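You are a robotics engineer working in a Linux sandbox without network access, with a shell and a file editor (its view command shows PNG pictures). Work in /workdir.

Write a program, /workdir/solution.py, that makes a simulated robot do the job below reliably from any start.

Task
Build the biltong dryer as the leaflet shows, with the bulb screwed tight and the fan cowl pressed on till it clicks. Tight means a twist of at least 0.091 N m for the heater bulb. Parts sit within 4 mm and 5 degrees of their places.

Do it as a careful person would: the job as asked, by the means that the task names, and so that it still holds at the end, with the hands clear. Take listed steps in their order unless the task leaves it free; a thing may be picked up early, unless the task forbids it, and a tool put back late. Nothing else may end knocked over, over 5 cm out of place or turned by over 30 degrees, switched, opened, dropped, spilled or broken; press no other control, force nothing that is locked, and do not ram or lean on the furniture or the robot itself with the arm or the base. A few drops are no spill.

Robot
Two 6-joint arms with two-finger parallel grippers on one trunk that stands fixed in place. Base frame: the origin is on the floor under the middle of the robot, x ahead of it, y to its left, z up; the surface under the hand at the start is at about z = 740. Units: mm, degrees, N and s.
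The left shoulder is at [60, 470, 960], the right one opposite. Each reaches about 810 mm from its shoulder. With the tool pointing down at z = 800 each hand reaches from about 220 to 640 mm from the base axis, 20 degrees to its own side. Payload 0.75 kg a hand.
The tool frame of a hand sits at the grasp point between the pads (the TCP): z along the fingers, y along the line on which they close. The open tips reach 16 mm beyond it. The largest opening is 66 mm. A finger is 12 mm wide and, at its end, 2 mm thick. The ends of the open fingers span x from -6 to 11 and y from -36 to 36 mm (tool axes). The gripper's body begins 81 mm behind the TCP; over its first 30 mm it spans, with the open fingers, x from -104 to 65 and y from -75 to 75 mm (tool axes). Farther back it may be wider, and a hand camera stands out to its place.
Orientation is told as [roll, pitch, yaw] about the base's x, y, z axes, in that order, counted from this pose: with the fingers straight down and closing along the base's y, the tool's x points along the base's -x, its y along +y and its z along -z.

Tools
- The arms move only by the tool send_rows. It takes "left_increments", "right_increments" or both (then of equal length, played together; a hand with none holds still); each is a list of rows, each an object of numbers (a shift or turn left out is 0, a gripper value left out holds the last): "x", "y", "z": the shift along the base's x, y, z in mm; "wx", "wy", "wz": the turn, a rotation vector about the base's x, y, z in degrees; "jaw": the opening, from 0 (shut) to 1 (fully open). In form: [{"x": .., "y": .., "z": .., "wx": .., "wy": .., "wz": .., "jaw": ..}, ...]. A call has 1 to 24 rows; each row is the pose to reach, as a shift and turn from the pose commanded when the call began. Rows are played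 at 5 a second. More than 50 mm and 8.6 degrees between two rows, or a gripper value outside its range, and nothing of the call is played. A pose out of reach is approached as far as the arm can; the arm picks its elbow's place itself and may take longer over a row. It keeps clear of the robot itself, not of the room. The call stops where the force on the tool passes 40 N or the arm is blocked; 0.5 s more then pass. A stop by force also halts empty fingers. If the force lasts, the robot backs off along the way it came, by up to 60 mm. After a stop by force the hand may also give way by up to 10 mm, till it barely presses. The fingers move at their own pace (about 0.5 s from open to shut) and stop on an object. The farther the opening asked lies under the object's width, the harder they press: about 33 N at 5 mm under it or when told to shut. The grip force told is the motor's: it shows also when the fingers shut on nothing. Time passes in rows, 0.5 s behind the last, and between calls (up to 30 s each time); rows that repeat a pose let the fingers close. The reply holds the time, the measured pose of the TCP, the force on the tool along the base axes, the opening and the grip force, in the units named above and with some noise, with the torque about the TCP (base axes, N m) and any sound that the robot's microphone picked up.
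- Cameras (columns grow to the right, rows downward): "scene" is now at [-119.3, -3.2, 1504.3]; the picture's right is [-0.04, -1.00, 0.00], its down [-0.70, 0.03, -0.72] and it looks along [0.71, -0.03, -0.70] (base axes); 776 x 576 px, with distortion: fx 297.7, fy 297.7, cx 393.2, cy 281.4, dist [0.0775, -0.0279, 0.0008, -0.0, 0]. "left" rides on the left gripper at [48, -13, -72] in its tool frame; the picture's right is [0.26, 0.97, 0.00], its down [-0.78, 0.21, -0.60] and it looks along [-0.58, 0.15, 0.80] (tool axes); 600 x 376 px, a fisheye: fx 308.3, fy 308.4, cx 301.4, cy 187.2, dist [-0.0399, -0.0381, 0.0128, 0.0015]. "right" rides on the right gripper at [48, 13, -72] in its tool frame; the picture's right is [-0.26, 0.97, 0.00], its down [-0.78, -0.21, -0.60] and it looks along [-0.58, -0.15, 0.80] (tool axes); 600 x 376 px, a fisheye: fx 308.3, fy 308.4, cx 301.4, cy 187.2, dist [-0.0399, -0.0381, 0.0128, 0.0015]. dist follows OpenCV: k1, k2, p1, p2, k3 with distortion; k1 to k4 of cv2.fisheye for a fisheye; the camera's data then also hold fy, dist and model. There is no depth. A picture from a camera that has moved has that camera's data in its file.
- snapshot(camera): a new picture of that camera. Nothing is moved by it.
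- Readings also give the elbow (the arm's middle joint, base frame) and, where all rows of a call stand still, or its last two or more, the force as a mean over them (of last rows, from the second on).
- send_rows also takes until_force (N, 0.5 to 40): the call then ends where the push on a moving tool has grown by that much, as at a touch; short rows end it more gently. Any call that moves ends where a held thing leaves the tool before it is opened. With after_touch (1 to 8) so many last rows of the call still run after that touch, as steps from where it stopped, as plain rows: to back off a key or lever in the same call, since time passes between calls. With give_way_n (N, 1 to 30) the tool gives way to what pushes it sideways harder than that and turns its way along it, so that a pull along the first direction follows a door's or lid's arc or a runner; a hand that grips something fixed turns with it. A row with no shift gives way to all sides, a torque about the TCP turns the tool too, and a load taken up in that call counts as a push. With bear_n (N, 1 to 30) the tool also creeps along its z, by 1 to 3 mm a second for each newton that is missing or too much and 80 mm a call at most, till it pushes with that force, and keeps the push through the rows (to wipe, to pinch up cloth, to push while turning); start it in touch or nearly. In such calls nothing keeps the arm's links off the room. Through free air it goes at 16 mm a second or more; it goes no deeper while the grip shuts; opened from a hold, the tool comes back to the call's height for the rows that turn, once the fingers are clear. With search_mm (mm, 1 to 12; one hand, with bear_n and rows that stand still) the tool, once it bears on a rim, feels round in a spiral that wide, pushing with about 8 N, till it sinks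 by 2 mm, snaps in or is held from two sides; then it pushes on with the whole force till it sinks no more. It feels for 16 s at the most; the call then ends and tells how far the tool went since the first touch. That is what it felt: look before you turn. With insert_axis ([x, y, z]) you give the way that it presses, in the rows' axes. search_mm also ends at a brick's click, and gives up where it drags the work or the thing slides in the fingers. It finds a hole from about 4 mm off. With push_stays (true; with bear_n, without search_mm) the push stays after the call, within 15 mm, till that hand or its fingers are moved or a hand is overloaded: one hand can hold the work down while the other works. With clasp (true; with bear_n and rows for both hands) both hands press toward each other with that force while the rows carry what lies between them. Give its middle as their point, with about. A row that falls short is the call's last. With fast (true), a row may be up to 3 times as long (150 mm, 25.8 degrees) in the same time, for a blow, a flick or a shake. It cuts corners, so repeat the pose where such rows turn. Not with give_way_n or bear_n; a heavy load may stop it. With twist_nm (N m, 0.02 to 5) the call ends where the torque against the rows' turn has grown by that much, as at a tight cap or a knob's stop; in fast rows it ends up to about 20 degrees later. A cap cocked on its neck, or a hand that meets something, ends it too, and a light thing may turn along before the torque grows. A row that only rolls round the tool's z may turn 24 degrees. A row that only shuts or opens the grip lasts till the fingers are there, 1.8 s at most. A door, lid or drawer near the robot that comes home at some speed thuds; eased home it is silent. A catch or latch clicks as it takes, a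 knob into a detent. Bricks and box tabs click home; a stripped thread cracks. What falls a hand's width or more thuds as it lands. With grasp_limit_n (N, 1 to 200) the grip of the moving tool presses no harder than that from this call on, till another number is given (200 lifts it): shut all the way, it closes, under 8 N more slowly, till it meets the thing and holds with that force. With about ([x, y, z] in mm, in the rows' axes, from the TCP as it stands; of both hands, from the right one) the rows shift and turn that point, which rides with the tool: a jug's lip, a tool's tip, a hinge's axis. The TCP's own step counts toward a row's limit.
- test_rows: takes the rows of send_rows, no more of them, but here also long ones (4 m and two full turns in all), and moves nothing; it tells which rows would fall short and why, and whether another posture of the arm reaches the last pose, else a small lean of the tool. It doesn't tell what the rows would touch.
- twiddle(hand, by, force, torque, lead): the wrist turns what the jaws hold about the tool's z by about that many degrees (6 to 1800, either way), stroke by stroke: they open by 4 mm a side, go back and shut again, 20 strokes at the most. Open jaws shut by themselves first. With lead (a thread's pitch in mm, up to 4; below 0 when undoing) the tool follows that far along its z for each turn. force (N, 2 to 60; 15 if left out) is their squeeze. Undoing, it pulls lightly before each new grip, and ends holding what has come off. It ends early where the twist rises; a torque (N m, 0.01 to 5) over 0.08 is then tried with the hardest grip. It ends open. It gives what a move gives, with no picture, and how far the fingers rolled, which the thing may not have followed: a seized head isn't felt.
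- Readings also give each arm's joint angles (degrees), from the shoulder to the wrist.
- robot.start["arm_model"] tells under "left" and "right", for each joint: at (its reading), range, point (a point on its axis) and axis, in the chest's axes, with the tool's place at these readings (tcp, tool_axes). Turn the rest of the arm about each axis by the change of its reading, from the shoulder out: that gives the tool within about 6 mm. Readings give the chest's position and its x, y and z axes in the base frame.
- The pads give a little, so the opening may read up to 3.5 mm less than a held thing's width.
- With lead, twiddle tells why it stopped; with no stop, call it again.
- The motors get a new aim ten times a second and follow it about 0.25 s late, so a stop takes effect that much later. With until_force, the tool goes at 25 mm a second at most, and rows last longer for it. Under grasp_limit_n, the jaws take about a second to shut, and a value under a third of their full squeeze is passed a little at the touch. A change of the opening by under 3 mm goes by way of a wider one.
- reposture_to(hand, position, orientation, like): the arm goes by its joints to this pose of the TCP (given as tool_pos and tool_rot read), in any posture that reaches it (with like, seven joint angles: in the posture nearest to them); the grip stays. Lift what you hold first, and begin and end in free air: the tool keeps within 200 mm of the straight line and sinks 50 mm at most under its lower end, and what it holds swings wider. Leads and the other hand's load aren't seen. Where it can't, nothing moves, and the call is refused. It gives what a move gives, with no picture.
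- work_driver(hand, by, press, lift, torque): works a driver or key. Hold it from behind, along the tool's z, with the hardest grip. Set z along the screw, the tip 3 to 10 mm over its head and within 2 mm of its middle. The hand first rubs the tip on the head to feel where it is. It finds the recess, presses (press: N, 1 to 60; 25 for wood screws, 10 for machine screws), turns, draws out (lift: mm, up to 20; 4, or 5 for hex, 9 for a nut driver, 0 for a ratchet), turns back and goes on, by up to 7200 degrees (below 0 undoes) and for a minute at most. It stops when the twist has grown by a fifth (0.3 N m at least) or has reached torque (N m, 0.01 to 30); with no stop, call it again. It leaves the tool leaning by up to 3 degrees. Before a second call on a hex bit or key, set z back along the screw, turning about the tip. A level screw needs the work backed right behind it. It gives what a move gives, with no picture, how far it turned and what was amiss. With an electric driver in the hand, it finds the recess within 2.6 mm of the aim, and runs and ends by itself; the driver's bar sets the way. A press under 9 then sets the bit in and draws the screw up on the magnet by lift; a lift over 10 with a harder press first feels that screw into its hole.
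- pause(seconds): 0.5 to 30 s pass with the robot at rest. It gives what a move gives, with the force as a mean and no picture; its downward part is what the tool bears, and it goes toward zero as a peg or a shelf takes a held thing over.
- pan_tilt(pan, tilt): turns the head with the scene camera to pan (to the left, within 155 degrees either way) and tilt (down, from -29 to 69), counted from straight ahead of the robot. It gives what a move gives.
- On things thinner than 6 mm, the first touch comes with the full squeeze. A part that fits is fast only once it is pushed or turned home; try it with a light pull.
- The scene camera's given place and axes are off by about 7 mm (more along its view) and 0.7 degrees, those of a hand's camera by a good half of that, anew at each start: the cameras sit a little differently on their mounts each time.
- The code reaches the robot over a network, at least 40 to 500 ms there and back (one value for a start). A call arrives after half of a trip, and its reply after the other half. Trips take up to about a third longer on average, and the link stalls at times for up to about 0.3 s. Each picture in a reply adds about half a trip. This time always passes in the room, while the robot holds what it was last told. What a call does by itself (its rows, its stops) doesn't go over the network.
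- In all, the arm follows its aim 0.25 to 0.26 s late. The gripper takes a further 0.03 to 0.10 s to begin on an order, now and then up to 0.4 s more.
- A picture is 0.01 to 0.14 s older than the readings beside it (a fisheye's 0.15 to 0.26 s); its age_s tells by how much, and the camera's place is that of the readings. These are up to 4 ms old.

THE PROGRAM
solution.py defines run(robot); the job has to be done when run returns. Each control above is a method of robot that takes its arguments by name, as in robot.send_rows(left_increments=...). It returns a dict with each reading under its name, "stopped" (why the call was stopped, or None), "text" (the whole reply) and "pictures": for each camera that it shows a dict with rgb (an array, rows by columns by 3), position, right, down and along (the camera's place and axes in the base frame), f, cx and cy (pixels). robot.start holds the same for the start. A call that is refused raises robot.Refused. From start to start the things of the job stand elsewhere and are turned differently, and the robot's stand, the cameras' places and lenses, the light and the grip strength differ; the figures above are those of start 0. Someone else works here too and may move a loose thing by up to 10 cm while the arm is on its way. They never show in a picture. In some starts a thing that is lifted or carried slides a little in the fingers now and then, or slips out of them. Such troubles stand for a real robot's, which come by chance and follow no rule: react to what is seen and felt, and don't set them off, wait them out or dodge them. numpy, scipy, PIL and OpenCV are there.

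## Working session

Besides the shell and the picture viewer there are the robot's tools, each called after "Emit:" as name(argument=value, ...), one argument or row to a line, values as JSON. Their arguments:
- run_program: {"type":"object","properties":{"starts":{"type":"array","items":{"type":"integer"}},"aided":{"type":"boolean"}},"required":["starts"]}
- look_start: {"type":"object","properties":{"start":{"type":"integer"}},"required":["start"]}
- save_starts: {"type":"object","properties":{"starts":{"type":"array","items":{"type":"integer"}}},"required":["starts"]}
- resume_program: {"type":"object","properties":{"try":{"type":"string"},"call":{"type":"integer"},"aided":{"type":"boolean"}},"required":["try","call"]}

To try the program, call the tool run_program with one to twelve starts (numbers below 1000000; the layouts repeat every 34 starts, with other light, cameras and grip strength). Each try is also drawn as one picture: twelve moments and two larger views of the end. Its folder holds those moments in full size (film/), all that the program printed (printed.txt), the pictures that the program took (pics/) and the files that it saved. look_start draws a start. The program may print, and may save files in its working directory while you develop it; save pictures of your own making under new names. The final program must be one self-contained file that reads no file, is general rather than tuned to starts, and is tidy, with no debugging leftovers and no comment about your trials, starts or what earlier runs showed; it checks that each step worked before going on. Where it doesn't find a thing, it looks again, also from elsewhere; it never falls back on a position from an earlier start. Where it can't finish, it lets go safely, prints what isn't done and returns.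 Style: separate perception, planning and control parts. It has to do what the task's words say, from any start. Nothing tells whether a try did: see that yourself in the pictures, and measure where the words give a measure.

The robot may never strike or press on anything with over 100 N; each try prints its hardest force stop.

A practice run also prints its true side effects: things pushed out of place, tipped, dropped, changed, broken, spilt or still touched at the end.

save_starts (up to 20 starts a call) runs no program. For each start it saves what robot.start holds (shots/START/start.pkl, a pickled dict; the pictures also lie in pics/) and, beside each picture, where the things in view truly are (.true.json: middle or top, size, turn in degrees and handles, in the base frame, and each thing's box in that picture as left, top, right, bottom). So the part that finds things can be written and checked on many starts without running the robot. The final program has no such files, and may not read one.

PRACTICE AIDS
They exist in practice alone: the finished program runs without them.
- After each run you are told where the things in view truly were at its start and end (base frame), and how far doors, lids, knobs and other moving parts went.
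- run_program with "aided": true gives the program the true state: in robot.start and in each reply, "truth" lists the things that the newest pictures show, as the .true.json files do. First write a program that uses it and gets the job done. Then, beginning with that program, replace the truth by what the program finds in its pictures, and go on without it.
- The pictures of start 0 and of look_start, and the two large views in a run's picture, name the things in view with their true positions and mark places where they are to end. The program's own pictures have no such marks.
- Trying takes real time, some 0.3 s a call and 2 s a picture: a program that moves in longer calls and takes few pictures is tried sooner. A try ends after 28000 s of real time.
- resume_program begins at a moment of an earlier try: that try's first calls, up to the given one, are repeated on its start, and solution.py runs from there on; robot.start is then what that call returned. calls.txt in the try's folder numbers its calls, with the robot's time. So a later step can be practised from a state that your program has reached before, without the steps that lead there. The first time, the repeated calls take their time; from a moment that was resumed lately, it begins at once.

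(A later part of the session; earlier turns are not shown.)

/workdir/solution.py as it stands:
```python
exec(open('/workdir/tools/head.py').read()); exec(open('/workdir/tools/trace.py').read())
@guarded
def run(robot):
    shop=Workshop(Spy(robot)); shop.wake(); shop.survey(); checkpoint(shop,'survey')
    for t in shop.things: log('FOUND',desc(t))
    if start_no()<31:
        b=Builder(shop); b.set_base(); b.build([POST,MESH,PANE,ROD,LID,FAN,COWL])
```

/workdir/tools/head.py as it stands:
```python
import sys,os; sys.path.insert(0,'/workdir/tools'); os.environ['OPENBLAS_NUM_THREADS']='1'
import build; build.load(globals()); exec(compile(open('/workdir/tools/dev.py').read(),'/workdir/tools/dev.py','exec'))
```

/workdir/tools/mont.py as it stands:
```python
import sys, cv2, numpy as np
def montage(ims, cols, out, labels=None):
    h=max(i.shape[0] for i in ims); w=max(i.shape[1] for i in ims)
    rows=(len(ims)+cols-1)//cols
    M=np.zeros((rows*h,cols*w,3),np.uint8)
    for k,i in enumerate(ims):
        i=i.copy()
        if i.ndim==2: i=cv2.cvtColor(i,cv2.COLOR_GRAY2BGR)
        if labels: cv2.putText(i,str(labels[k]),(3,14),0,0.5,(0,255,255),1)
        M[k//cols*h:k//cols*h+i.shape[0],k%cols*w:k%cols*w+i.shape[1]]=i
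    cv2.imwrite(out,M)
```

```bash
cd /workdir; sed -n 272,374p src/5_planning.py; cat tools/dev.py tools/lg.sh tools/ed.py tools/build.py
```

```text
    (POST, 35, (), (20, 0, 0, 155, [0], 90, 0)),
    (MESH, 50, (-14, -7, 7, 14), (4, 0, 0, 142, [0], 60, 0)),
    (PANE, 50, (-21, -14, -7, 7, 14, 21), *[(4, x, 0, 138, [0], 60, abs(x) / 10) for x in (-25, 0, 25)]),
    (ROD, 30, (-39, -30, -21, -14, -7, 7, 14, 21, 30, 39),
     *[(9.5, x, 0, 1, [0], 60, (x / 25) ** 2) for x in (-45, -25, 0, 25, 45)]),
    (FAN, 30, (), (38.6, 0, 0, 14, [0], 60, 0)),
    (COWL, 40, (), (57.7, 0, 0, 12, [0], 60, 0)))}


def handling_costs(hand, kind, pose, obstacles=None, height=None):
    """What each grip costs to take a thing from a pose, or to bring it there from a height above.

    Without obstacles this goes by posture alone, and the pose may be a stack.
    """
    grips = GRIPS[kind]
    tools = pose[..., None, None, :, :] @ grips.poses
    joints = joints_for(hand, np.stack([tools, tools @ move(z=-grips.back_offs), move(z=height or grips.lift) @ tools]))
    roll = np.abs(tools[..., 2, 1])
    costs = strain(joints).mean(0) + (roll / 0.13) ** 1.5 + np.nan_to_num(np.maximum(0, 90 - joints[0, ..., 2]) / 25) ** 2
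    costs[(np.ptp(joints, axis=0).max(-1) > 70) | (roll > (0.08 if height and kind is not ROD else 0.66))] = np.inf
    if obstacles is not None:
        for width in set(grips.widths):
            usable = np.isfinite(costs) & (grips.widths == width)
            space = Space(hand, obstacles, min(width + (OPEN_TO_LEAVE if height else OPEN_TO_TAKE), WIDEST_GAP))
            postures = np.concatenate([joints, joints[:2].mean(0, keepdims=True)])[:, usable]
            room = np.minimum(space.clearance(postures, 12, TABLE_Z - 12).min(0), space.palm_room(postures[0], kind, pose))
            costs[usable] += np.interp(room, (-3, 0.5, 12), (12, 3, 0), left=np.inf)
    return costs


def taking_cost(thing, obstacles):
    return min(handling_costs(hand, thing.kind, thing.pose, obstacles).min() for hand in HANDS)


def carrying_costs(hand, starts, ends):
    """How far the wrist turns between two tool poses, and how far that tips the load on the way."""
    first, last = joints_for(hand, starts), joints_for(hand, ends)
    upright = np.sum(tool_pose(hand, (first + last) / 2)[:, 2, :3] * unit((starts + ends)[:, 2, :3]), 1)
    return (norm((last - first)[:, 3:], axis=1) / 200) ** 2 + 12 * (1 - upright) + 100 * (upright < 0)


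class Transfer:
    """The best way to take a thing from a pose to a goal, which it enters from a height above."""

    def __init__(self, kind, pose, goal, obstacles, height=None):
        grips = GRIPS[kind]
        self.goal, self.height, self.cost, self.grip = goal, height or ENTRIES[kind].height, np.inf, None
        for hand in HANDS:
            taking = handling_costs(hand, kind, pose, obstacles) + grips.costs
            if taking.min() >= self.cost:
                continue
            costs = taking[:, None] + handling_costs(hand, kind, goal, obstacles, self.height)
            cheapest = np.argsort(costs, None)[:min(np.isfinite(costs).sum(), 400)]
            rows, held_rows, columns = np.unravel_index(cheapest, costs.shape)
            costs = costs.flat[cheapest] + carrying_costs(hand, pose @ grips.poses[rows, columns], goal @ grips.poses[held_rows, columns])
            if costs.min(initial=np.inf) < self.cost:
                best = costs.argmin()
                self.cost, self.grip = costs[best], grips.choose(hand, columns[best], rows[best], held_rows[best])


def next_transfer(parts, goals, things):
    """Which of like parts to fetch next and for which goal, so that no goal is walled in by the others."""
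    def cost(part, goal, more=()):
        return min(Transfer(part.kind, part.pose, goal, [*(thing for thing in things if thing is not part), *more]).cost, 40)

    costs = np.array([[cost(part, goal) for goal in goals] for part in parts])

    def urgency(pair):
        others = [Thing(parts[0].kind, goal) for goal in np.delete(goals, pair[1], 0)]
        return costs[pair] < 40, cost(parts[pair[0]], goals[pair[1]], others) - 1.2 * costs[pair]

    return max(zip(*linear_sum_assignment(costs)), key=urgency)


def floor_gaps(kind, poses, things):
    """For each thing and each pose of a kind, how far their footprints are apart."""
    gaps = np.empty((len(things), len(poses)), np.float32)
    own = poses[:, :2, :2]
    for gap, thing in zip(gaps, things):
        sides = thing.pose[:2, :3] * thing.kind.bounds.half
        heading = turn(Z, bearing(max(sides.T, key=norm)))[:2, :2]
        axes = np.concatenate([own, np.broadcast_to(heading, own.shape)], 2)
        apart = np.abs(np.einsum("ni,nij->nj", thing.middle[:2] - poses[:, :2, 3], axes))
        gap[:] = (apart - kind.bounds.half[:2] @ np.abs(own.transpose(0, 2, 1) @ axes) - np.abs(sides.T @ axes).sum(1)).max(1)
    return gaps


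def lies_on(upper, lower):
    beads = upper.kind.beads
    return upper.middle[2] > lower.middle[2] + 4 and clearance(apply(upper.pose, beads[:, :3]), beads[:, 3], [lower]) < 4 \
        and upper.pose[2, 3] > lower.pose[2, 3] + 4


def edge_gaps(kind, poses, table):
    return -table.distance(apply(poses, kind.bounds.corners[::2])).max(1)


def resting_place(thing, goal, table, obstacles, later_obstacles, keep_out):
    """A transfer to a free pose on the table from which a thing, when its turn comes, best gets on to its goal."""
    kind, grips = thing.kind, GRIPS[thing.kind]
    x, y, yaw = grid(*[np.arange(low, high, 20) for low, high in WORK_AREA.T], np.arange(0, kind.period or 1, 15)).T
    poses = move(x, y, TABLE_Z) @ turn(Z, yaw)
    room = np.minimum(floor_gaps(kind, poses, obstacles + keep_out).min(0), edge_gaps(kind, poses, table))
# development harness: exec'd after the sources
import pickle,time,os,sys,traceback,io,gzip
np.set_printoptions(precision=2,suppress=True,linewidth=200)
from mont import montage
_f=None
def log(*a):
    global _f
    if os.environ.get('STDOUT'): return print(*a)
    if _f is None: _f=open('log.txt','a')
    print(*a,file=_f,flush=True)
KNOWN=('clock','left_','right_','chest','head pan','right joints','left joints','stops so far','stopped in')
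def extra(rep): return [l for l in rep['text'].split('\n') if l.strip() and not l.startswith(KNOWN)]
class Spy:
    def __init__(s,robot,n=0):
        s.r=robot; s.n=n; s.start=robot.start; s.Refused=robot.Refused; s.shop=None; s.truth=robot.start.get('truth'); s.f=open('replies.pkl','wb'); pickle.dump(('start',{},dict(robot.start)),s.f); s.cpu=time.process_time(); s.quiet=False
    def __getattr__(s,name):
        def call(**kw):
            cpu=time.process_time()-s.cpu; t=time.time()
            try: rep=getattr(s.r,name)(**kw)
            except s.Refused as e:
                s.n+=1; log('#%d'%s.n,name,'REFUSED',e); raise
            s.n+=1; s.last=rep
            if rep.get('truth'): s.truth=rep['truth']
            pickle.dump((name,kw,dict(rep)),s.f); s.f.flush()
            h=kw.get('hand') or next((k[:-11] for k in kw if k.endswith('_increments')),None)
            o={k:v for k,v in kw.items() if not k.endswith('_increments') and k not in('hand','position','orientation')}
            if h: log('#%d'%s.n,name[:4],h[0],len(kw.get(h+'_increments',[])),'cpu%.1f'%cpu,'t%.1f'%rep['clock'],rep[h+'_tool_pos'],'F',rep[h+'_ft_force'],'gap',rep[h+'_finger_gap'],o or '',(rep['stopped'] or '').replace('(the readings are from after the stop)','').replace('the commanded pose is now the measured one','CM'),extra(rep) or '')
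            else: log('#%d'%s.n,name,'cpu%.1f'%cpu,o)
            s.cpu=time.process_time(); return rep
        return call
def replies(run):
    f=open('/workdir/runs/%s/replies.pkl'%run,'rb'); out=[]
    while True:
        try: out.append(pickle.load(f))
        except Exception: return out
class _P(pickle.Pickler):
    def persistent_id(s,o):
        if isinstance(o,Kind): return ('k',o.name)
        if o is PLATFORM: return ('p',)
        if isinstance(o,Spy): return ('r',)
        if isinstance(o,type) and globals().get(o.__name__) is o and o.__module__==Thing.__module__: return ('c',o.__name__)
def save(o,name):
    with open(name,'wb') as f: _P(f).dump(o)
def restore(path,robot=None):
    kinds={k.name:k for k in globals().values() if isinstance(k,Kind)}
    class U(pickle.Unpickler):
        def persistent_load(s,i): return kinds[i[1]] if i[0]=='k' else PLATFORM if i[0]=='p' else globals()[i[1]] if i[0]=='c' else robot
    return U(open(path if path[0]=='/' else '/workdir/runs/'+path,'rb')).load()
def checkpoint(shop,tag=''):
    save(shop,'ck%d.pkl'%shop.robot.n); log('CHECKPOINT',shop.robot.n,tag)
def desc(t): return '%s %s yaw %.1f lean %.1f %s'%(t.kind.name,t.middle.round(1),bearing(t.pose[:3,0]),lean(t.pose),np.array(getattr(t,'note',[])))
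def draw(pic,outs=(),things=(),z=1,flip=True):
    im=cv2.resize(pic.rgb[...,::-1],None,fx=z,fy=z,interpolation=cv2.INTER_CUBIC)
    for t in things:
        for s in t.kind.solids:
            for a,b in s.outline(apply(inv(t.pose),pic.eye)[0]):
                P=apply(t.pose,np.linspace(a,b,8)); u=pic.project(P)
                if abs(u).max()<1500 and (unit(P-pic.eye)@pic.pose[:3,2]).min()>.2: cv2.polylines(im,[np.round(((u+.5)*z-.5)*16).astype(np.int32)],False,(255,0,255),1,cv2.LINE_AA,4)
    for o in outs:
        if o.picture is pic and len(o.points):
            for u,a in zip(o.pixels(),o.agreeing()): cv2.circle(im,tuple(np.round((u+.5)*z-.5).astype(int)),1,(255,0,0) if a else (0,0,255),-1)
    return np.ascontiguousarray(im[::-1,::-1]) if pic.fisheye and flip else im
PICS=[]
_dev=Eyes.develop
def _develop(self,camera,data):
    p=_dev(self,camera,data); p.name='%s%d'%(camera,getattr(self.robot,'n',0)); PICS.append(p); del PICS[:-30]; return p
Eyes.develop=_develop
#!/bin/bash
# lg.sh RUN [from-pattern]: the log without plain calls
grep -v -E '^#[0-9]+ (snapshot|pan_tilt)' /workdir/runs/$1/log.txt | grep -v -E '^#.* gap [0-9.-]+ *$' | grep -v '^  settled' | cut -c1-${2:-200} | sed 's/  */ /g'
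def sub(f,a,b,n=1):
    import glob
    p=glob.glob('/workdir/src/%s_*'%f)[0] if isinstance(f,int) else f; s=open(p).read()
    assert s.count(a)>=1 and (n!=1 or s.count(a)==1),(s.count(a),a)
    open(p,'w').write(s.replace(a,b))
def between(f,a,b,new):
    import glob
    p=glob.glob('/workdir/src/%s_*'%f)[0] if isinstance(f,int) else f; s=open(p).read()
    assert s.count(a)==1,(s.count(a),a)
    i=s.index(a); j=s.index(b,i) if b else len(s)
    open(p,'w').write(s[:i]+new+s[j:])
import glob
def source(upto='9'): return ''.join(open(f).read() for f in sorted(glob.glob('/workdir/src/*.py')) if f.split('/')[-1][0]<=upto)
def load(g,upto='9'):
    for f in sorted(glob.glob('/workdir/src/*.py')):
        if f.split('/')[-1][0]<=upto: exec(compile(open(f).read(),f,'exec'),g)
```

```bash
cd /workdir; tools/lg.sh 036_start26 | tail -75; ls runs/036_start26 runs/036_start26/film
```

```text
 SIGHT [ 9.6 0.4 183.7 0.1 -9.8 0. ]
 CARRIED [ -2.4 3.4 156. 0.5 0.4 -0.1] dq [ 0. 0.1 -0.7 -0.1 -0. -0. ]
 relate mesh :0.83(73)/0.87(113) base:0.00(0)/0.89(32) (-0.2 0.7 0.3 0 0 0) (0.2 0 -0.3 -0.1 0.3 0)
 SIGHT [ -1.8 2.7 155.8 0.3 0.2 0.1]
INSERTED [-0.2 -0.1 0.4 -0.1 0.2 -0. ]
 relate mesh :0.68(52)/0.87(48) base:0.86(25)/0.84(21) (0.2 -0.3 0.1 0 0 0) (0.4 0.1 -0.3 0.3 -0.1 0.1)
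CHECK mesh panel [ 0.78 -0.32 -0.25 0.23 -0.09 0.04]
CHECKPOINT 277 mesh panel
BRING cost 7.7 [356. -42. 771.]
TAKE mesh panel [621.1 329.4 836.1] yaw -128.0 lean 0.0 [] left tilt 52 roll -7
 refine mesh :0.57(36) (-0.1 -1.3 -0.1 -0.1 0 -0.2)
 relate mesh :0.69(57)/0.93(128) base:0.00(0)/0.85(77) (-1.3 0.4 -0.6 0 0 0) (-0.2 0.3 0.4 -0.4 -0.1 -0.1)
 SIGHT [ -1.9 -0. 183.9 -0.4 0.2 0.2]
 relate mesh :0.68(58)/0.89(131) base:0.00(0)/0.85(78) (-0.4 0.5 0.1 0 0 0) (-1 0.1 -0.4 0 0.2 -0.1)
 SIGHT [-10.1 0.6 182.8 -0.2 10. 0.2]
 CARRIED [ -6. 1.2 157.7 0.6 1. 0.1] dq [-0.1 -0.2 -0.2 -0.9 -0.3 0.3]
 relate mesh :0.57(63)/0.74(107) base:0.00(0)/0.83(78) (-1 0.2 -0.7 0 0.1 -0.1) (0.3 0 -1.2 0.2 12 -0.1)
 SIGHT [ 26.4 2.5 161.5 0.7 -10.9 -0. ]
 relate mesh :0.46(70)/0.83(128) base:0.00(0)/0.83(78) (-1 1 0 0 0.1 0) (0.6 -0.2 -1 0.5 8 0)
 SIGHT [ 18.7 0.8 162.4 1.1 -7.3 -0.5]
 relate mesh :0.40(84)/0.77(111) base:0.00(0)/0.84(78) (-1.2 0.6 -0.1 0 0 0) (-0.6 0.2 -0.4 -0.2 10 -0.1)
 SIGHT [ 24.1 0.5 161.5 0.4 -9.9 0.4]
 relate mesh :0.36(85)/0.88(125) base:0.00(0)/0.87(78) (-0.8 0.6 0.1 0 0 0) (-0.1 0 0.3 0 0.3 0.1)
 SIGHT [ 22.7 2.2 181.6 0.9 -9.6 0.6]
 relate mesh :0.30(83)/0.85(126) base:0.00(0)/0.84(78) (-0.4 0.5 -0.3 0 0 0) (-0.1 0 1.2 -0.1 0 0.1)
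 SIGHT [ -9.1 -0.7 184.3 -0.2 10.2 0.3]
 CARRIED [ -0.7 2.6 158. 0.4 0.2 -0.1] dq [ 0. -0.1 -0.9 -0. -0. -0.6]
 relate mesh :0.27(84)/0.82(121) base:0.00(0)/0.84(78) (-0.7 0.3 0.2 0 0 0) (0 0 -1 0.1 0.1 0.2)
 SIGHT [ -0.5 2.2 158. 0.1 0.2 -0.1]
 relate mesh :0.33(85)/0.82(126) base:0.00(0)/0.87(78) (-0.8 0.5 0.2 0 0 0) (0.4 0 -0.5 0.2 0.5 0.1)
 SIGHT [ -5.2 11.5 186.6 2.6 2. -0.9]
 relate mesh :0.29(82)/0.85(128) base:0.00(0)/0.87(78) (-0.3 0.4 0.2 0 0 0) (0 0 0.7 0.1 0.2 0)
 SIGHT [ -8.8 0.3 182.8 -0.3 10. -0.2]
 CARRIED [ -0. -0.8 152.2 -0.1 0.2 -0. ] dq [ 0. -0.1 0.3 -0.2 0.1 0.2]
 relate mesh :0.29(85)/0.76(115) base:0.00(0)/0.82(78) (-0.2 0.5 0 0 0 0) (0 0 0 0.1 -0.1 0)
 SIGHT [ 0.5 -0.4 152.1 -0. 0.3 -0.1]
 relate mesh :0.32(88)/0.87(124) base:0.00(0)/0.84(78) (-0.9 0.4 0.1 0 0 0) (-0.1 0.1 -0.2 0 1 0.1)
 SIGHT [ -5.4 10.3 187.7 2. 1.8 -0.4]
 relate mesh :0.21(85)/0.81(126) base:0.00(0)/0.83(78) (-0.8 0.5 0.6 -0.1 0 0) (0.3 -0.2 -0.1 0 0.1 0)
 SIGHT [ -9.2 0.4 183.5 -0.1 10.1 0.2]
 CARRIED [ -1. 1.7 159.3 0.4 0.4 0.1] dq [ 0. -0.1 -0.9 -0.1 0.2 -0.6]
 relate mesh :0.30(85)/0.80(120) base:0.00(0)/0.87(78) (-1 0.3 0 0 0 0) (-0.2 0.1 0.3 -0.1 -0.1 0)
 SIGHT [ -0.4 1.9 159.1 0.4 0.4 0.2]
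 relate mesh :0.26(87)/0.82(132) base:0.00(0)/0.70(78) (-0.8 0.3 0 0 0 0) (0 0.1 0.1 0 0.9 0.1)
 SIGHT [ -5.2 9.2 184.7 1.9 1.8 -0.4]
 relate mesh :0.21(86)/0.84(125) base:0.00(0)/0.72(78) (-0.5 0.4 0.5 0 0 0) (0.2 -0.1 -0.4 0.1 0.1 -0.1)
 SIGHT [ -8.7 -0.5 184.4 0.1 10.2 -0.1]
 CARRIED [ -0.1 0.1 150.9 -0.2 0.2 0.1] dq [ 0.1 0.3 -0.1 -0.2 0.2 0. ]
 relate mesh :0.32(87)/0.83(108) base:0.00(0)/0.70(77) (-0.6 0.1 0.2 0 0 0) (-0.2 0.1 0.1 0 0.1 -0.1)
 SIGHT [ 0.4 0.4 151.4 -0.1 0.2 -0.1]
 relate mesh :0.28(93)/0.82(130) base:0.00(0)/0.70(78) (-0.9 0.6 -0.1 0 0 0) (-0.3 0 0 0 3.7 0.1)
 SIGHT [ 2.6 3.1 187. 1.3 -2. 0.3]
 relate mesh :0.23(92)/0.81(124) base:0.00(0)/0.70(78) (-0.5 0.4 -0.1 0 0 0) (0 0 0.5 -0.1 -0.1 -0.1)
 SIGHT [ -9.5 0. 185.2 -0.1 10.3 0.3]
 CARRIED [ -0.4 2. 158. 0.5 0.4 -0.2] dq [ 0.1 -0.4 -0.3 -0.3 -0.1 0. ]
 relate mesh :0.29(93)/0.72(117) base:0.00(0)/0.72(77) (-0.8 0.1 0.4 0 0 0) (-0.1 0 -0.8 0 0.2 -0.1)
 SIGHT [ 0.5 1.7 157.9 0.5 0.3 -0.4]
TROUBLE the mesh panel doesn't go in
Traceback (most recent call last):
 File "<string>", line 41, in run
 File "solution.py", line 7, in run
 b=Builder(shop); b.set_base(); b.build([POST,MESH,PANE,ROD,LID,FAN,COWL])
 ~~~~~~~^^^^^^^^^^^^^^^^^^^^^^^^^^^^^^^^^^^
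 File "/workdir/src/7_job.py", line 356, in build
 self.add(parts[i], places[j])
 ~~~~~~~~^^^^^^^^^^^^^^^^^^^^^
 File "<string>", line 16, in g
 File "/workdir/src/7_job.py", line 279, in add
 self.insert(arm, place)
 ~~~~~~~~~~~^^^^^^^^^^^^
 File "<string>", line 16, in g
 File "/workdir/src/7_job.py", line 257, in insert
 raise Trouble(f"the {part.kind.name} doesn't go in")
<run_path>.Trouble: the mesh panel doesn't go in

runs/036_start26:
calls.txt
ck114.pkl
ck151.pkl
ck184.pkl
ck242.pkl
ck277.pkl
ck42.pkl
ck88.pkl
film
film.png
log.txt
o_0045_refine.jpg
o_0051_put_down.jpg
o_0057_refine.jpg
o_0060_refine.jpg
o_0068_put_down.jpg
o_0075_refine.jpg
o_0078_refine.jpg
o_0088_refine.jpg
o_0091_refine.jpg
o_0100_relate.jpg
o_0104_relate.jpg
o_0107_relate.jpg
o_0113_relate.jpg
o_0119_refine.jpg
o_0129_relate.jpg
o_0140_relate.jpg
o_0143_relate.jpg
o_0150_relate.jpg
o_0155_refine.jpg
o_0165_relate.jpg
o_0173_relate.jpg
o_0176_relate.jpg
o_0183_relate.jpg
o_0189_refine.jpg
o_0199_relate.jpg
o_0206_relate.jpg
o_0209_relate.jpg
o_0212_relate.jpg
o_0215_relate.jpg
o_0220_relate.jpg
o_0231_relate.jpg
o_0234_relate.jpg
o_0241_relate.jpg
o_0247_refine.jpg
o_0257_relate.jpg
o_0261_relate.jpg
o_0269_relate.jpg
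o_0276_relate.jpg
o_0281_refine.jpg
o_0290_relate.jpg
o_0293_relate.jpg
o_0303_relate.jpg
o_0306_relate.jpg
o_0309_relate.jpg
o_0312_relate.jpg
o_0315_relate.jpg
o_0320_relate.jpg
o_0326_relate.jpg
o_0329_relate.jpg
o_0336_relate.jpg
o_0342_relate.jpg
o_0345_relate.jpg
o_0351_relate.jpg
o_0357_relate.jpg
o_0362_relate.jpg
o_0367_relate.jpg
o_0372_relate.jpg
o_0375_relate.jpg
o_0380_relate.jpg
pics
printed.txt
replies.pkl
solution.py

runs/036_start26/film:
00_0s.png
01_40s.png
02_64s.png
03_107s.png
04_183s.png
05_234s.png
06_324s.png
07_407s.png
08_566s.png
09_785s.png
10_873s.png
11_980s.png
```

```bash
cd /workdir; cat tools/mo.py; python tools/mo.py 1 0.75 runs/036_start26/o_0293_relate.jpg runs/036_start26/o_0303_relate.jpg runs/036_start26/o_0380_relate.jpg
```

```text
import sys,cv2; sys.path.insert(0,'/workdir/tools')
from mont import montage
cols=int(sys.argv[1]); z=float(sys.argv[2]); f=sys.argv[3:]
def rd(x):
    i=cv2.imread(x)
    if '/pics/' in x and 'scene' not in x: i=i[::-1,::-1]
    return cv2.resize(i,None,fx=z,fy=z,interpolation=cv2.INTER_AREA if z<1 else cv2.INTER_CUBIC)
montage([rd(x) for x in f],cols,'/workdir/view/a.png',[x.replace('runs/','')[-34:] for x in f])
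```

View /workdir/view/a.png

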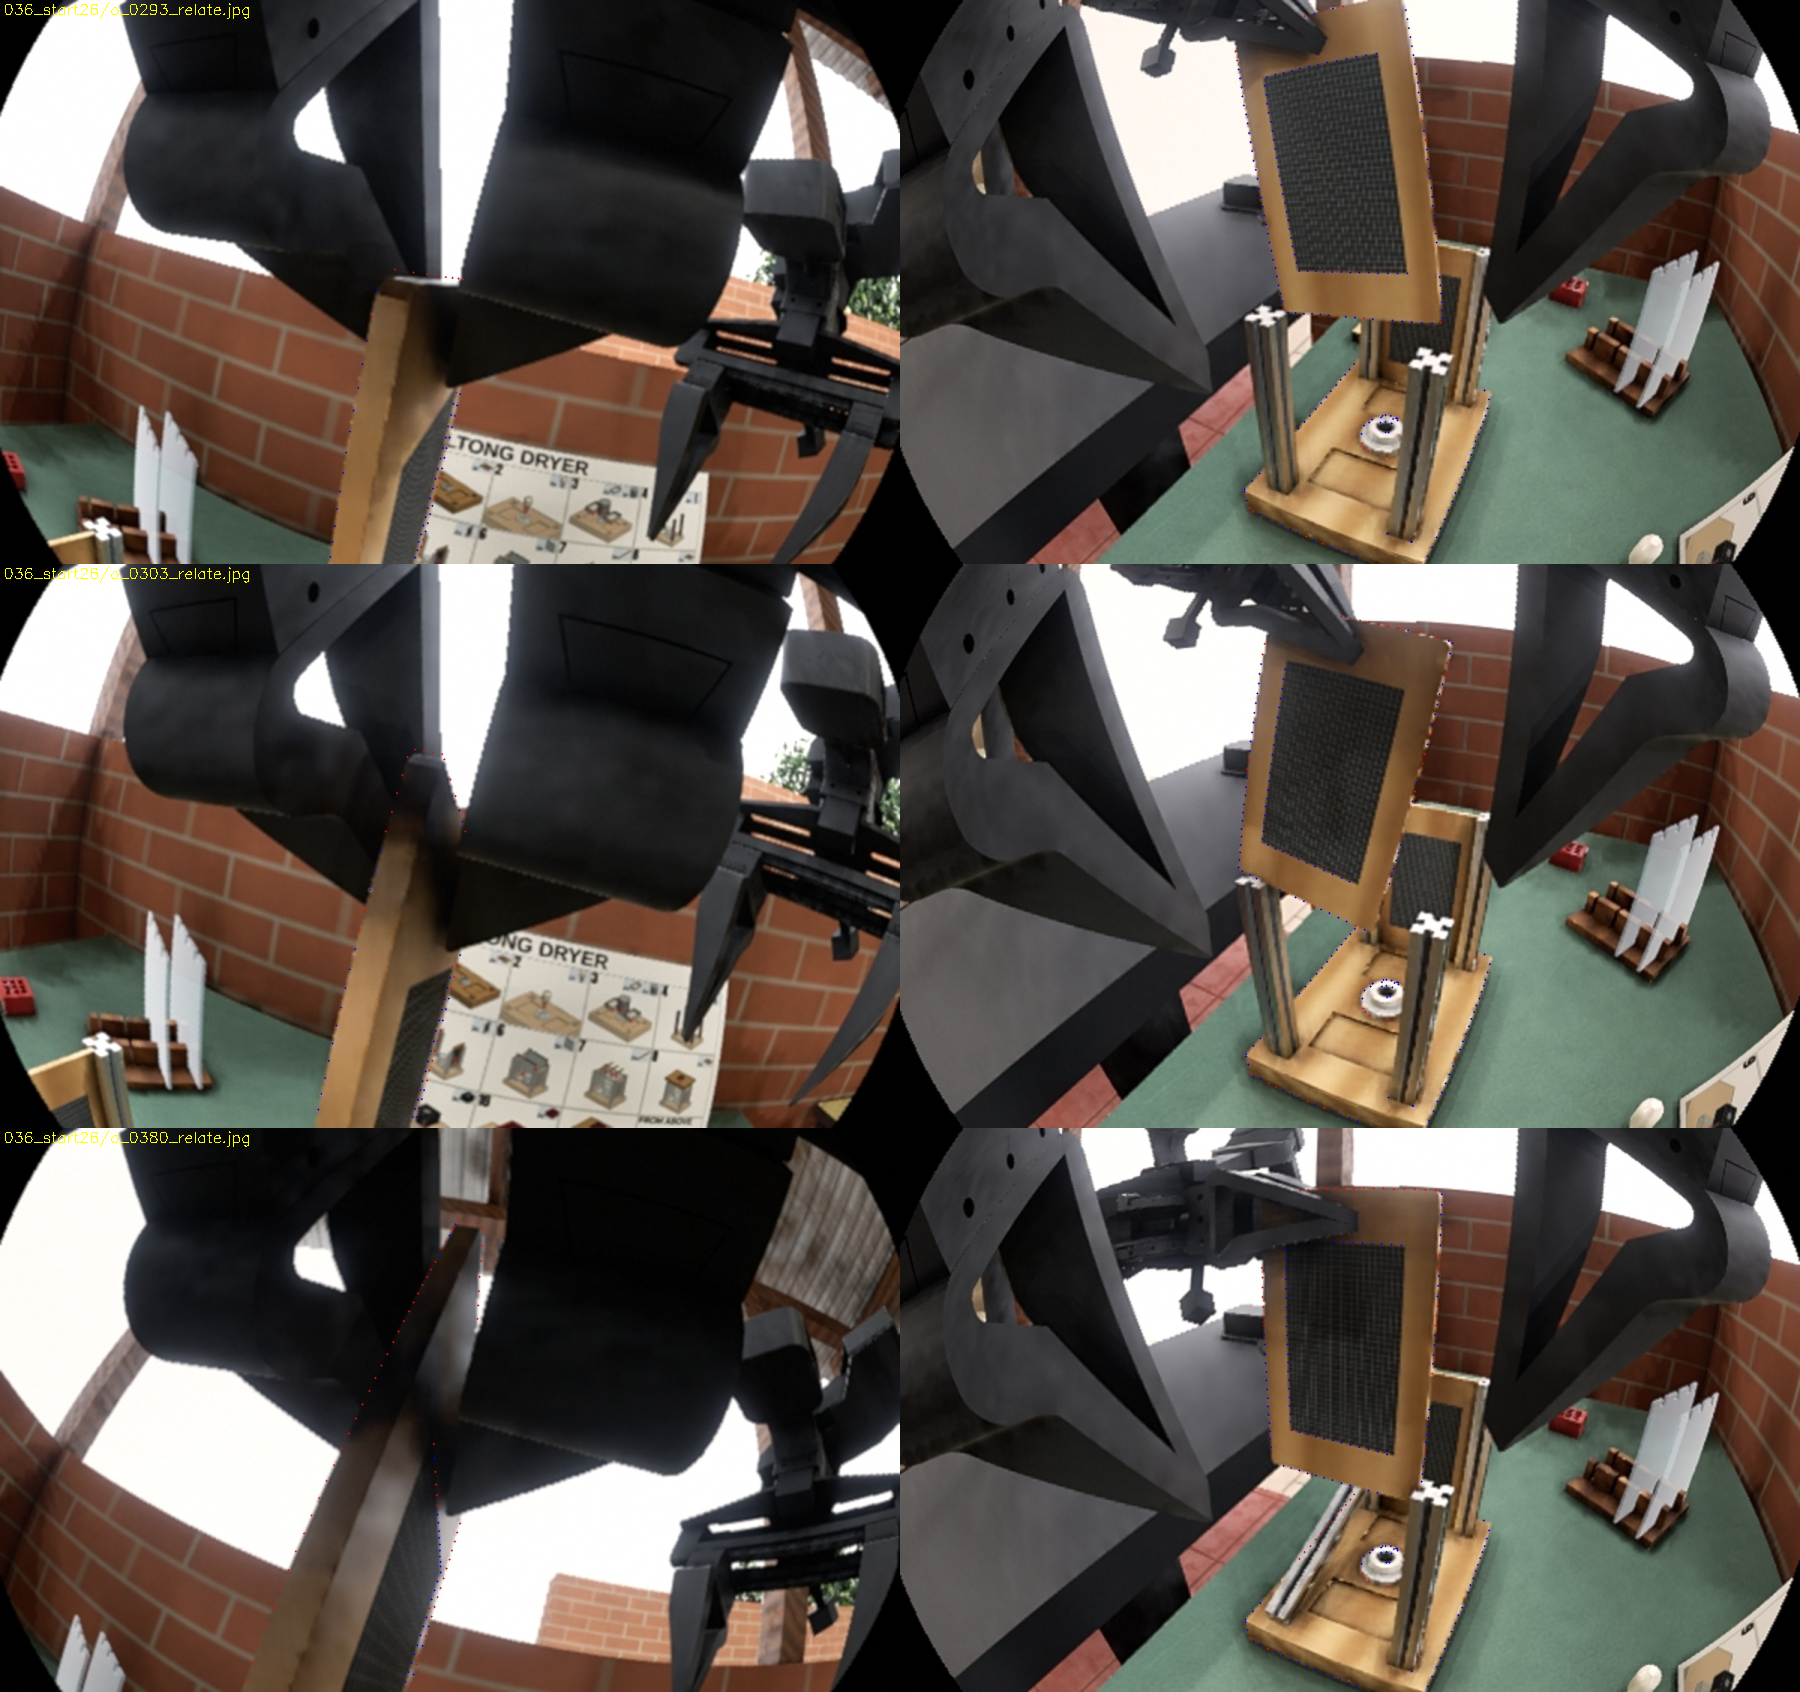

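```bash
cd /workdir; sed -n '/^#286 /,/^#330 /p' runs/036_start26/log.txt | cut -c1-170 | sed 's/  */ /g'; sed -n '/^#257 /,/^#272 /p' runs/036_start26/log.txt | cut -c1-170 | sed 's/  */ /g'
```

```text
#286 send l 12 cpu0.0 t733.9 [622.4, 322.7, 961.7] F [13.1, -8.4, 0.5] gap 3.2 
#287 send l 23 cpu0.1 t739.6 [353.5, -47.8, 1113.6] F [5.8, -19.4, 6.8] gap 3.2 
#288 send r 21 cpu0.4 t745.3 [427.8, -171.9, 1044.2] F [9.5, 5.8, 4.4] gap 66.0 
#289 snapshot cpu0.0 {'camera': 'right'}
#290 snapshot cpu0.0 {'camera': 'left'}
 relate mesh :0.69(57)/0.93(128) base:0.00(0)/0.85(77) (-1.3 0.4 -0.6 0 0 0) (-0.2 0.3 0.4 -0.4 -0.1 -0.1)
 SIGHT [ -1.9 -0. 183.9 -0.4 0.2 0.2]
#291 send l 13 cpu0.2 t750.6 [333.7, -46.9, 1108.4] F [2.0, -9.9, 2.4] gap 3.2 
 settled [-1.1 0.3 1.5 -0.2 0.1 -0.2]
#292 snapshot cpu0.0 {'camera': 'right'}
#293 snapshot cpu0.0 {'camera': 'left'}
 relate mesh :0.68(58)/0.89(131) base:0.00(0)/0.85(78) (-0.4 0.5 0.1 0 0 0) (-1 0.1 -0.4 0 0.2 -0.1)
 SIGHT [-10.1 0.6 182.8 -0.2 10. 0.2]
#294 send l 11 cpu0.1 t755.4 [332.4, -46.6, 1095.0] F [0.8, -9.5, 1.5] gap 3.2 
#295 send l 3 cpu0.0 t757.1 [332.5, -45.7, 1096.8] F [-1.2, 3.7, -2.4] gap 3.2 
#296 send l 3 cpu0.0 t758.8 [332.6, -45.8, 1097.0] F [0.1, 0.4, -1.1] gap 3.2 
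#297 send l 3 cpu0.0 t760.4 [332.3, -46.5, 1096.6] F [2.2, -14.0, 3.9] gap 3.2 
#298 send l 3 cpu0.0 t761.9 [332.5, -45.9, 1093.5] F [0.6, -0.4, -2.3] gap 3.2 
 settled [-0.5 0. 0.1 0. 0.1 0. ]
#299 send l 20 cpu0.1 t767.0 [319.0, -46.4, 1100.7] F [-1.8, 12.8, -6.4] gap 3.2 
#300 send l 20 cpu0.0 t772.0 [353.8, -48.4, 1091.2] F [-4.6, 22.7, -2.2] gap 3.2 
#301 send l 19 cpu0.0 t776.8 [354.1, -46.2, 1086.9] F [5.5, -20.2, 8.9] gap 3.2 
 CARRIED [ -6. 1.2 157.7 0.6 1. 0.1] dq [-0.1 -0.2 -0.2 -0.9 -0.3 0.3]
#302 snapshot cpu0.0 {'camera': 'right'}
#303 snapshot cpu0.0 {'camera': 'left'}
 relate mesh :0.57(63)/0.74(107) base:0.00(0)/0.83(78) (-1 0.2 -0.7 0 0.1 -0.1) (0.3 0 -1.2 0.2 12 -0.1)
 SIGHT [ 26.4 2.5 161.5 0.7 -10.9 -0. ]
#304 send l 23 cpu0.2 t784.2 [351.2, -44.3, 1087.3] F [0.1, 4.9, -0.8] gap 3.2 
#305 snapshot cpu0.0 {'camera': 'right'}
#306 snapshot cpu0.0 {'camera': 'left'}
 relate mesh :0.46(70)/0.83(128) base:0.00(0)/0.83(78) (-1 1 0 0 0.1 0) (0.6 -0.2 -1 0.5 8 0)
 SIGHT [ 18.7 0.8 162.4 1.1 -7.3 -0.5]
#307 send l 15 cpu0.2 t789.7 [351.6, -45.3, 1082.4] F [-1.3, 6.4, -2.0] gap 3.2 
#308 snapshot cpu0.0 {'camera': 'right'}
#309 snapshot cpu0.0 {'camera': 'left'}
 relate mesh :0.40(84)/0.77(111) base:0.00(0)/0.84(78) (-1.2 0.6 -0.1 0 0 0) (-0.6 0.2 -0.4 -0.2 10 -0.1)
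 SIGHT [ 24.1 0.5 161.5 0.4 -9.9 0.4]
#310 send l 7 cpu0.2 t793.8 [352.1, -46.2, 1103.1] F [3.5, -9.6, 2.1] gap 3.2 
#311 snapshot cpu0.0 {'camera': 'right'}
#312 snapshot cpu0.0 {'camera': 'left'}
 relate mesh :0.36(85)/0.88(125) base:0.00(0)/0.87(78) (-0.8 0.6 0.1 0 0 0) (-0.1 0 0.3 0 0.3 0.1)
 SIGHT [ 22.7 2.2 181.6 0.9 -9.6 0.6]
#313 send l 13 cpu0.2 t799.2 [331.9, -44.9, 1101.1] F [1.9, -4.9, -1.4] gap 3.2 
 settled [-0.3 -0.5 -0.1 -0.1 0.2 -0.1]
#314 snapshot cpu0.0 {'camera': 'right'}
#315 snapshot cpu0.0 {'camera': 'left'}
 relate mesh :0.30(83)/0.85(126) base:0.00(0)/0.84(78) (-0.4 0.5 -0.3 0 0 0) (-0.1 0 1.2 -0.1 0 0.1)
 SIGHT [ -9.1 -0.7 184.3 -0.2 10.2 0.3]
#316 send l 9 cpu0.2 t803.5 [331.2, -44.9, 1085.1] F [-1.7, 8.1, -3.7] gap 3.2 
 settled [-0.1 -0.6 -0.2 -0.2 0.3 0.1]
#317 send l 23 cpu0.1 t809.3 [331.5, -46.2, 1086.5] F [-1.3, 0.3, -7.5] gap 3.2 
#318 send l 22 cpu0.0 t814.6 [348.5, -47.1, 1078.9] F [0.6, -8.0, 0.9] gap 3.2 
 CARRIED [ -0.7 2.6 158. 0.4 0.2 -0.1] dq [ 0. -0.1 -0.9 -0. -0. -0.6]
#319 snapshot cpu0.0 {'camera': 'right'}
#320 snapshot cpu0.0 {'camera': 'left'}
 relate mesh :0.27(84)/0.82(121) base:0.00(0)/0.84(78) (-0.7 0.3 0.2 0 0 0) (0 0 -1 0.1 0.1 0.2)
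 SIGHT [ -0.5 2.2 158. 0.1 0.2 -0.1]
#321 send l 13 cpu0.2 t819.8 [348.6, -44.8, 971.3] F [0.6, -1.5, 3.5] gap 3.2 
#322 send l 12 cpu0.0 t823.1 [348.7, -47.9, 956.0] F [-2.6, 11.4, 18.6] gap 3.4 
#323 send l 13 cpu0.0 t826.8 [348.6, -49.0, 1049.3] F [0.9, -5.2, -9.0] gap 3.2 
#324 send l 12 cpu0.0 t830.1 [348.8, -50.3, 1107.5] F [1.8, -11.3, 3.0] gap 3.1 
#325 snapshot cpu0.0 {'camera': 'right'}
#326 snapshot cpu0.0 {'camera': 'left'}
 relate mesh :0.33(85)/0.82(126) base:0.00(0)/0.87(78) (-0.8 0.5 0.2 0 0 0) (0.4 0 -0.5 0.2 0.5 0.1)
 SIGHT [ -5.2 11.5 186.6 2.6 2. -0.9]
#327 send l 8 cpu0.2 t834.5 [331.2, -45.7, 1099.5] F [-0.8, 3.5, -2.9] gap 3.1 
 settled [ 0.6 -0. 1.6 -0.3 0.1 0.2]
#328 snapshot cpu0.0 {'camera': 'right'}
#329 snapshot cpu0.0 {'camera': 'left'}
 relate mesh :0.29(82)/0.85(128) base:0.00(0)/0.87(78) (-0.3 0.4 0.2 0 0 0) (0 0 0.7 0.1 0.2 0)
 SIGHT [ -8.8 0.3 182.8 -0.3 10. -0.2]
#330 send l 9 cpu0.1 t838.9 [331.5, -44.1, 1084.6] F [-0.1, 5.6, -4.5] gap 3.1 
#257 snapshot cpu0.0 {'camera': 'left'}
 relate mesh :0.86(73)/0.93(132) base:0.00(0)/0.89(31) (-0.2 0.7 -0.1 0 0.1 0) (0 0.3 0 -0.5 -0.2 -0.3)
 SIGHT [ -2.4 -1.1 187.6 -0.1 0.5 0.4]
#258 send l 12 cpu0.1 t663.2 [380.2, 130.4, 1118.5] F [5.6, -7.1, 5.2] gap 3.0 
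#259 send l 3 cpu0.0 t664.8 [379.5, 131.9, 1114.7] F [-4.1, 5.8, -7.7] gap 3.0 
 settled [ 0.3 0. 0.7 -0.1 0.1 0.1]
#260 snapshot cpu0.0 {'camera': 'right'}
#261 snapshot cpu0.0 {'camera': 'left'}
 relate mesh :0.79(72)/0.93(131) base:0.00(0)/0.89(33) (0.1 0.8 -0.1 0.1 0 0) (0 0 0.1 0 -0.1 0)
 SIGHT [ 9.6 0.4 183.7 0.1 -9.8 0. ]
#262 send l 11 cpu0.1 t669.5 [380.3, 131.0, 1098.5] F [2.1, -5.2, 1.0] gap 3.0 
#263 send l 3 cpu0.0 t671.2 [381.0, 130.7, 1101.7] F [6.5, -9.2, 6.8] gap 3.0 
#264 send l 3 cpu0.0 t672.8 [380.3, 131.3, 1099.6] F [1.5, -2.7, 0.7] gap 3.0 
 settled [-0.4 0.7 -0.1 0. 0.2 0. ]
#265 send l 20 cpu0.1 t677.9 [393.5, 131.4, 1097.8] F [13.1, -15.6, 8.0] gap 3.0 
#266 send l 20 cpu0.0 t682.9 [372.8, 131.6, 1090.7] F [10.2, -14.3, 5.3] gap 3.0 
#267 send l 20 cpu0.0 t687.9 [361.8, 130.0, 1089.0] F [4.6, -4.8, 1.4] gap 3.0 
 CARRIED [ -2.4 3.4 156. 0.5 0.4 -0.1] dq [ 0. 0.1 -0.7 -0.1 -0. -0. ]
#268 snapshot cpu0.0 {'camera': 'right'}
#269 snapshot cpu0.0 {'camera': 'left'}
 relate mesh :0.83(73)/0.87(113) base:0.00(0)/0.89(32) (-0.2 0.7 0.3 0 0 0) (0.2 0 -0.3 -0.1 0.3 0)
 SIGHT [ -1.8 2.7 155.8 0.3 0.2 0.1]
#270 send l 17 cpu0.2 t693.8 [360.3, 131.7, 1019.8] F [0.0, 0.5, 5.9] gap 3.0 
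#271 send l 17 cpu0.0 t698.1 [359.2, 132.4, 932.6] F [-3.2, 5.4, -4.2] gap 3.0 
INSERTED [-0.2 -0.1 0.4 -0.1 0.2 -0. ]
#272 send l 2 cpu0.0 t699.4 [359.0, 132.0, 933.3] F [-1.2, 1.3, -2.1] gap 3.0 
```

```bash
cd /workdir; for d in runs/036_start*; do echo $d $(stat -c %y $d/solution.py | cut -c12-19) $(stat -c %w $d/log.txt | cut -c12-19) $(stat -c %y $d/log.txt | cut -c12-19) $(stat -c %y $d/film.png | cut -c12-19) calls $(grep -c '^#' $d/log.txt) pics $(grep -c snapshot $d/log.txt) cpu $(grep -o 'cpu[0-9.]*' $d/log.txt | cut -c4- | paste -sd+ | python3 -c "print(round(eval(input())))") clock $(grep -o ' t[0-9.]* ' $d/log.txt | tail -1); done; cd runs/036_start26; stat -c '%n %y' o_03*.jpg | cut -c1-40
```

```text
runs/036_start25 20:21:14 20:21:18 20:31:19 00:00:00 calls 114 pics 32 cpu 37 clock t308.4
runs/036_start26 20:22:19 20:22:22 20:51:00 00:00:00 calls 384 pics 117 cpu 51 clock t979.8
runs/036_start27 20:22:21 20:22:24 20:27:05 00:00:00 calls 44 pics 14 cpu 31 clock t141.7
runs/036_start28 20:23:27 20:23:31 20:29:18 00:00:00 calls 69 pics 18 cpu 26 clock t206.5
runs/036_start29 20:21:13 20:21:18 20:28:53 00:00:00 calls 81 pics 20 cpu 40 clock t234.9
runs/036_start30 20:21:13 20:21:18 20:29:25 00:00:00 calls 80 pics 20 cpu 31 clock t259.1
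runs/036_start31 20:21:13 20:21:18 20:25:00 00:00:00 calls 34 pics 13 cpu 8 clock t91.9
runs/036_start32 20:22:19 20:22:22 20:26:26 00:00:00 calls 42 pics 13 cpu 8 clock t116.2
runs/036_start33 20:22:16 20:22:19 20:26:13 00:00:00 calls 40 pics 13 cpu 8 clock t112.2
o_0303_relate.jpg 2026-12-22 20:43:51.43
o_0306_relate.jpg 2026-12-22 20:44:10.70
o_0309_relate.jpg 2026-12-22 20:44:24.79
o_0312_relate.jpg 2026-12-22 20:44:36.05
o_0315_relate.jpg 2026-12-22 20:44:46.81
o_0320_relate.jpg 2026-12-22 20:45:17.74
o_0326_relate.jpg 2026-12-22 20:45:54.08
o_0329_relate.jpg 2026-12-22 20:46:03.25
o_0336_relate.jpg 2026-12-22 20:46:41.93
o_0342_relate.jpg 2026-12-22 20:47:20.00
o_0345_relate.jpg 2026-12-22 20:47:30.65
o_0351_relate.jpg 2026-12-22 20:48:04.48
o_0357_relate.jpg 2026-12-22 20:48:39.38
o_0362_relate.jpg 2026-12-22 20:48:53.16
o_0367_relate.jpg 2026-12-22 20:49:22.07
o_0372_relate.jpg 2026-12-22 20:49:54.55
o_0375_relate.jpg 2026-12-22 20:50:04.79
o_0380_relate.jpg 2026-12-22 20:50:31.43
```

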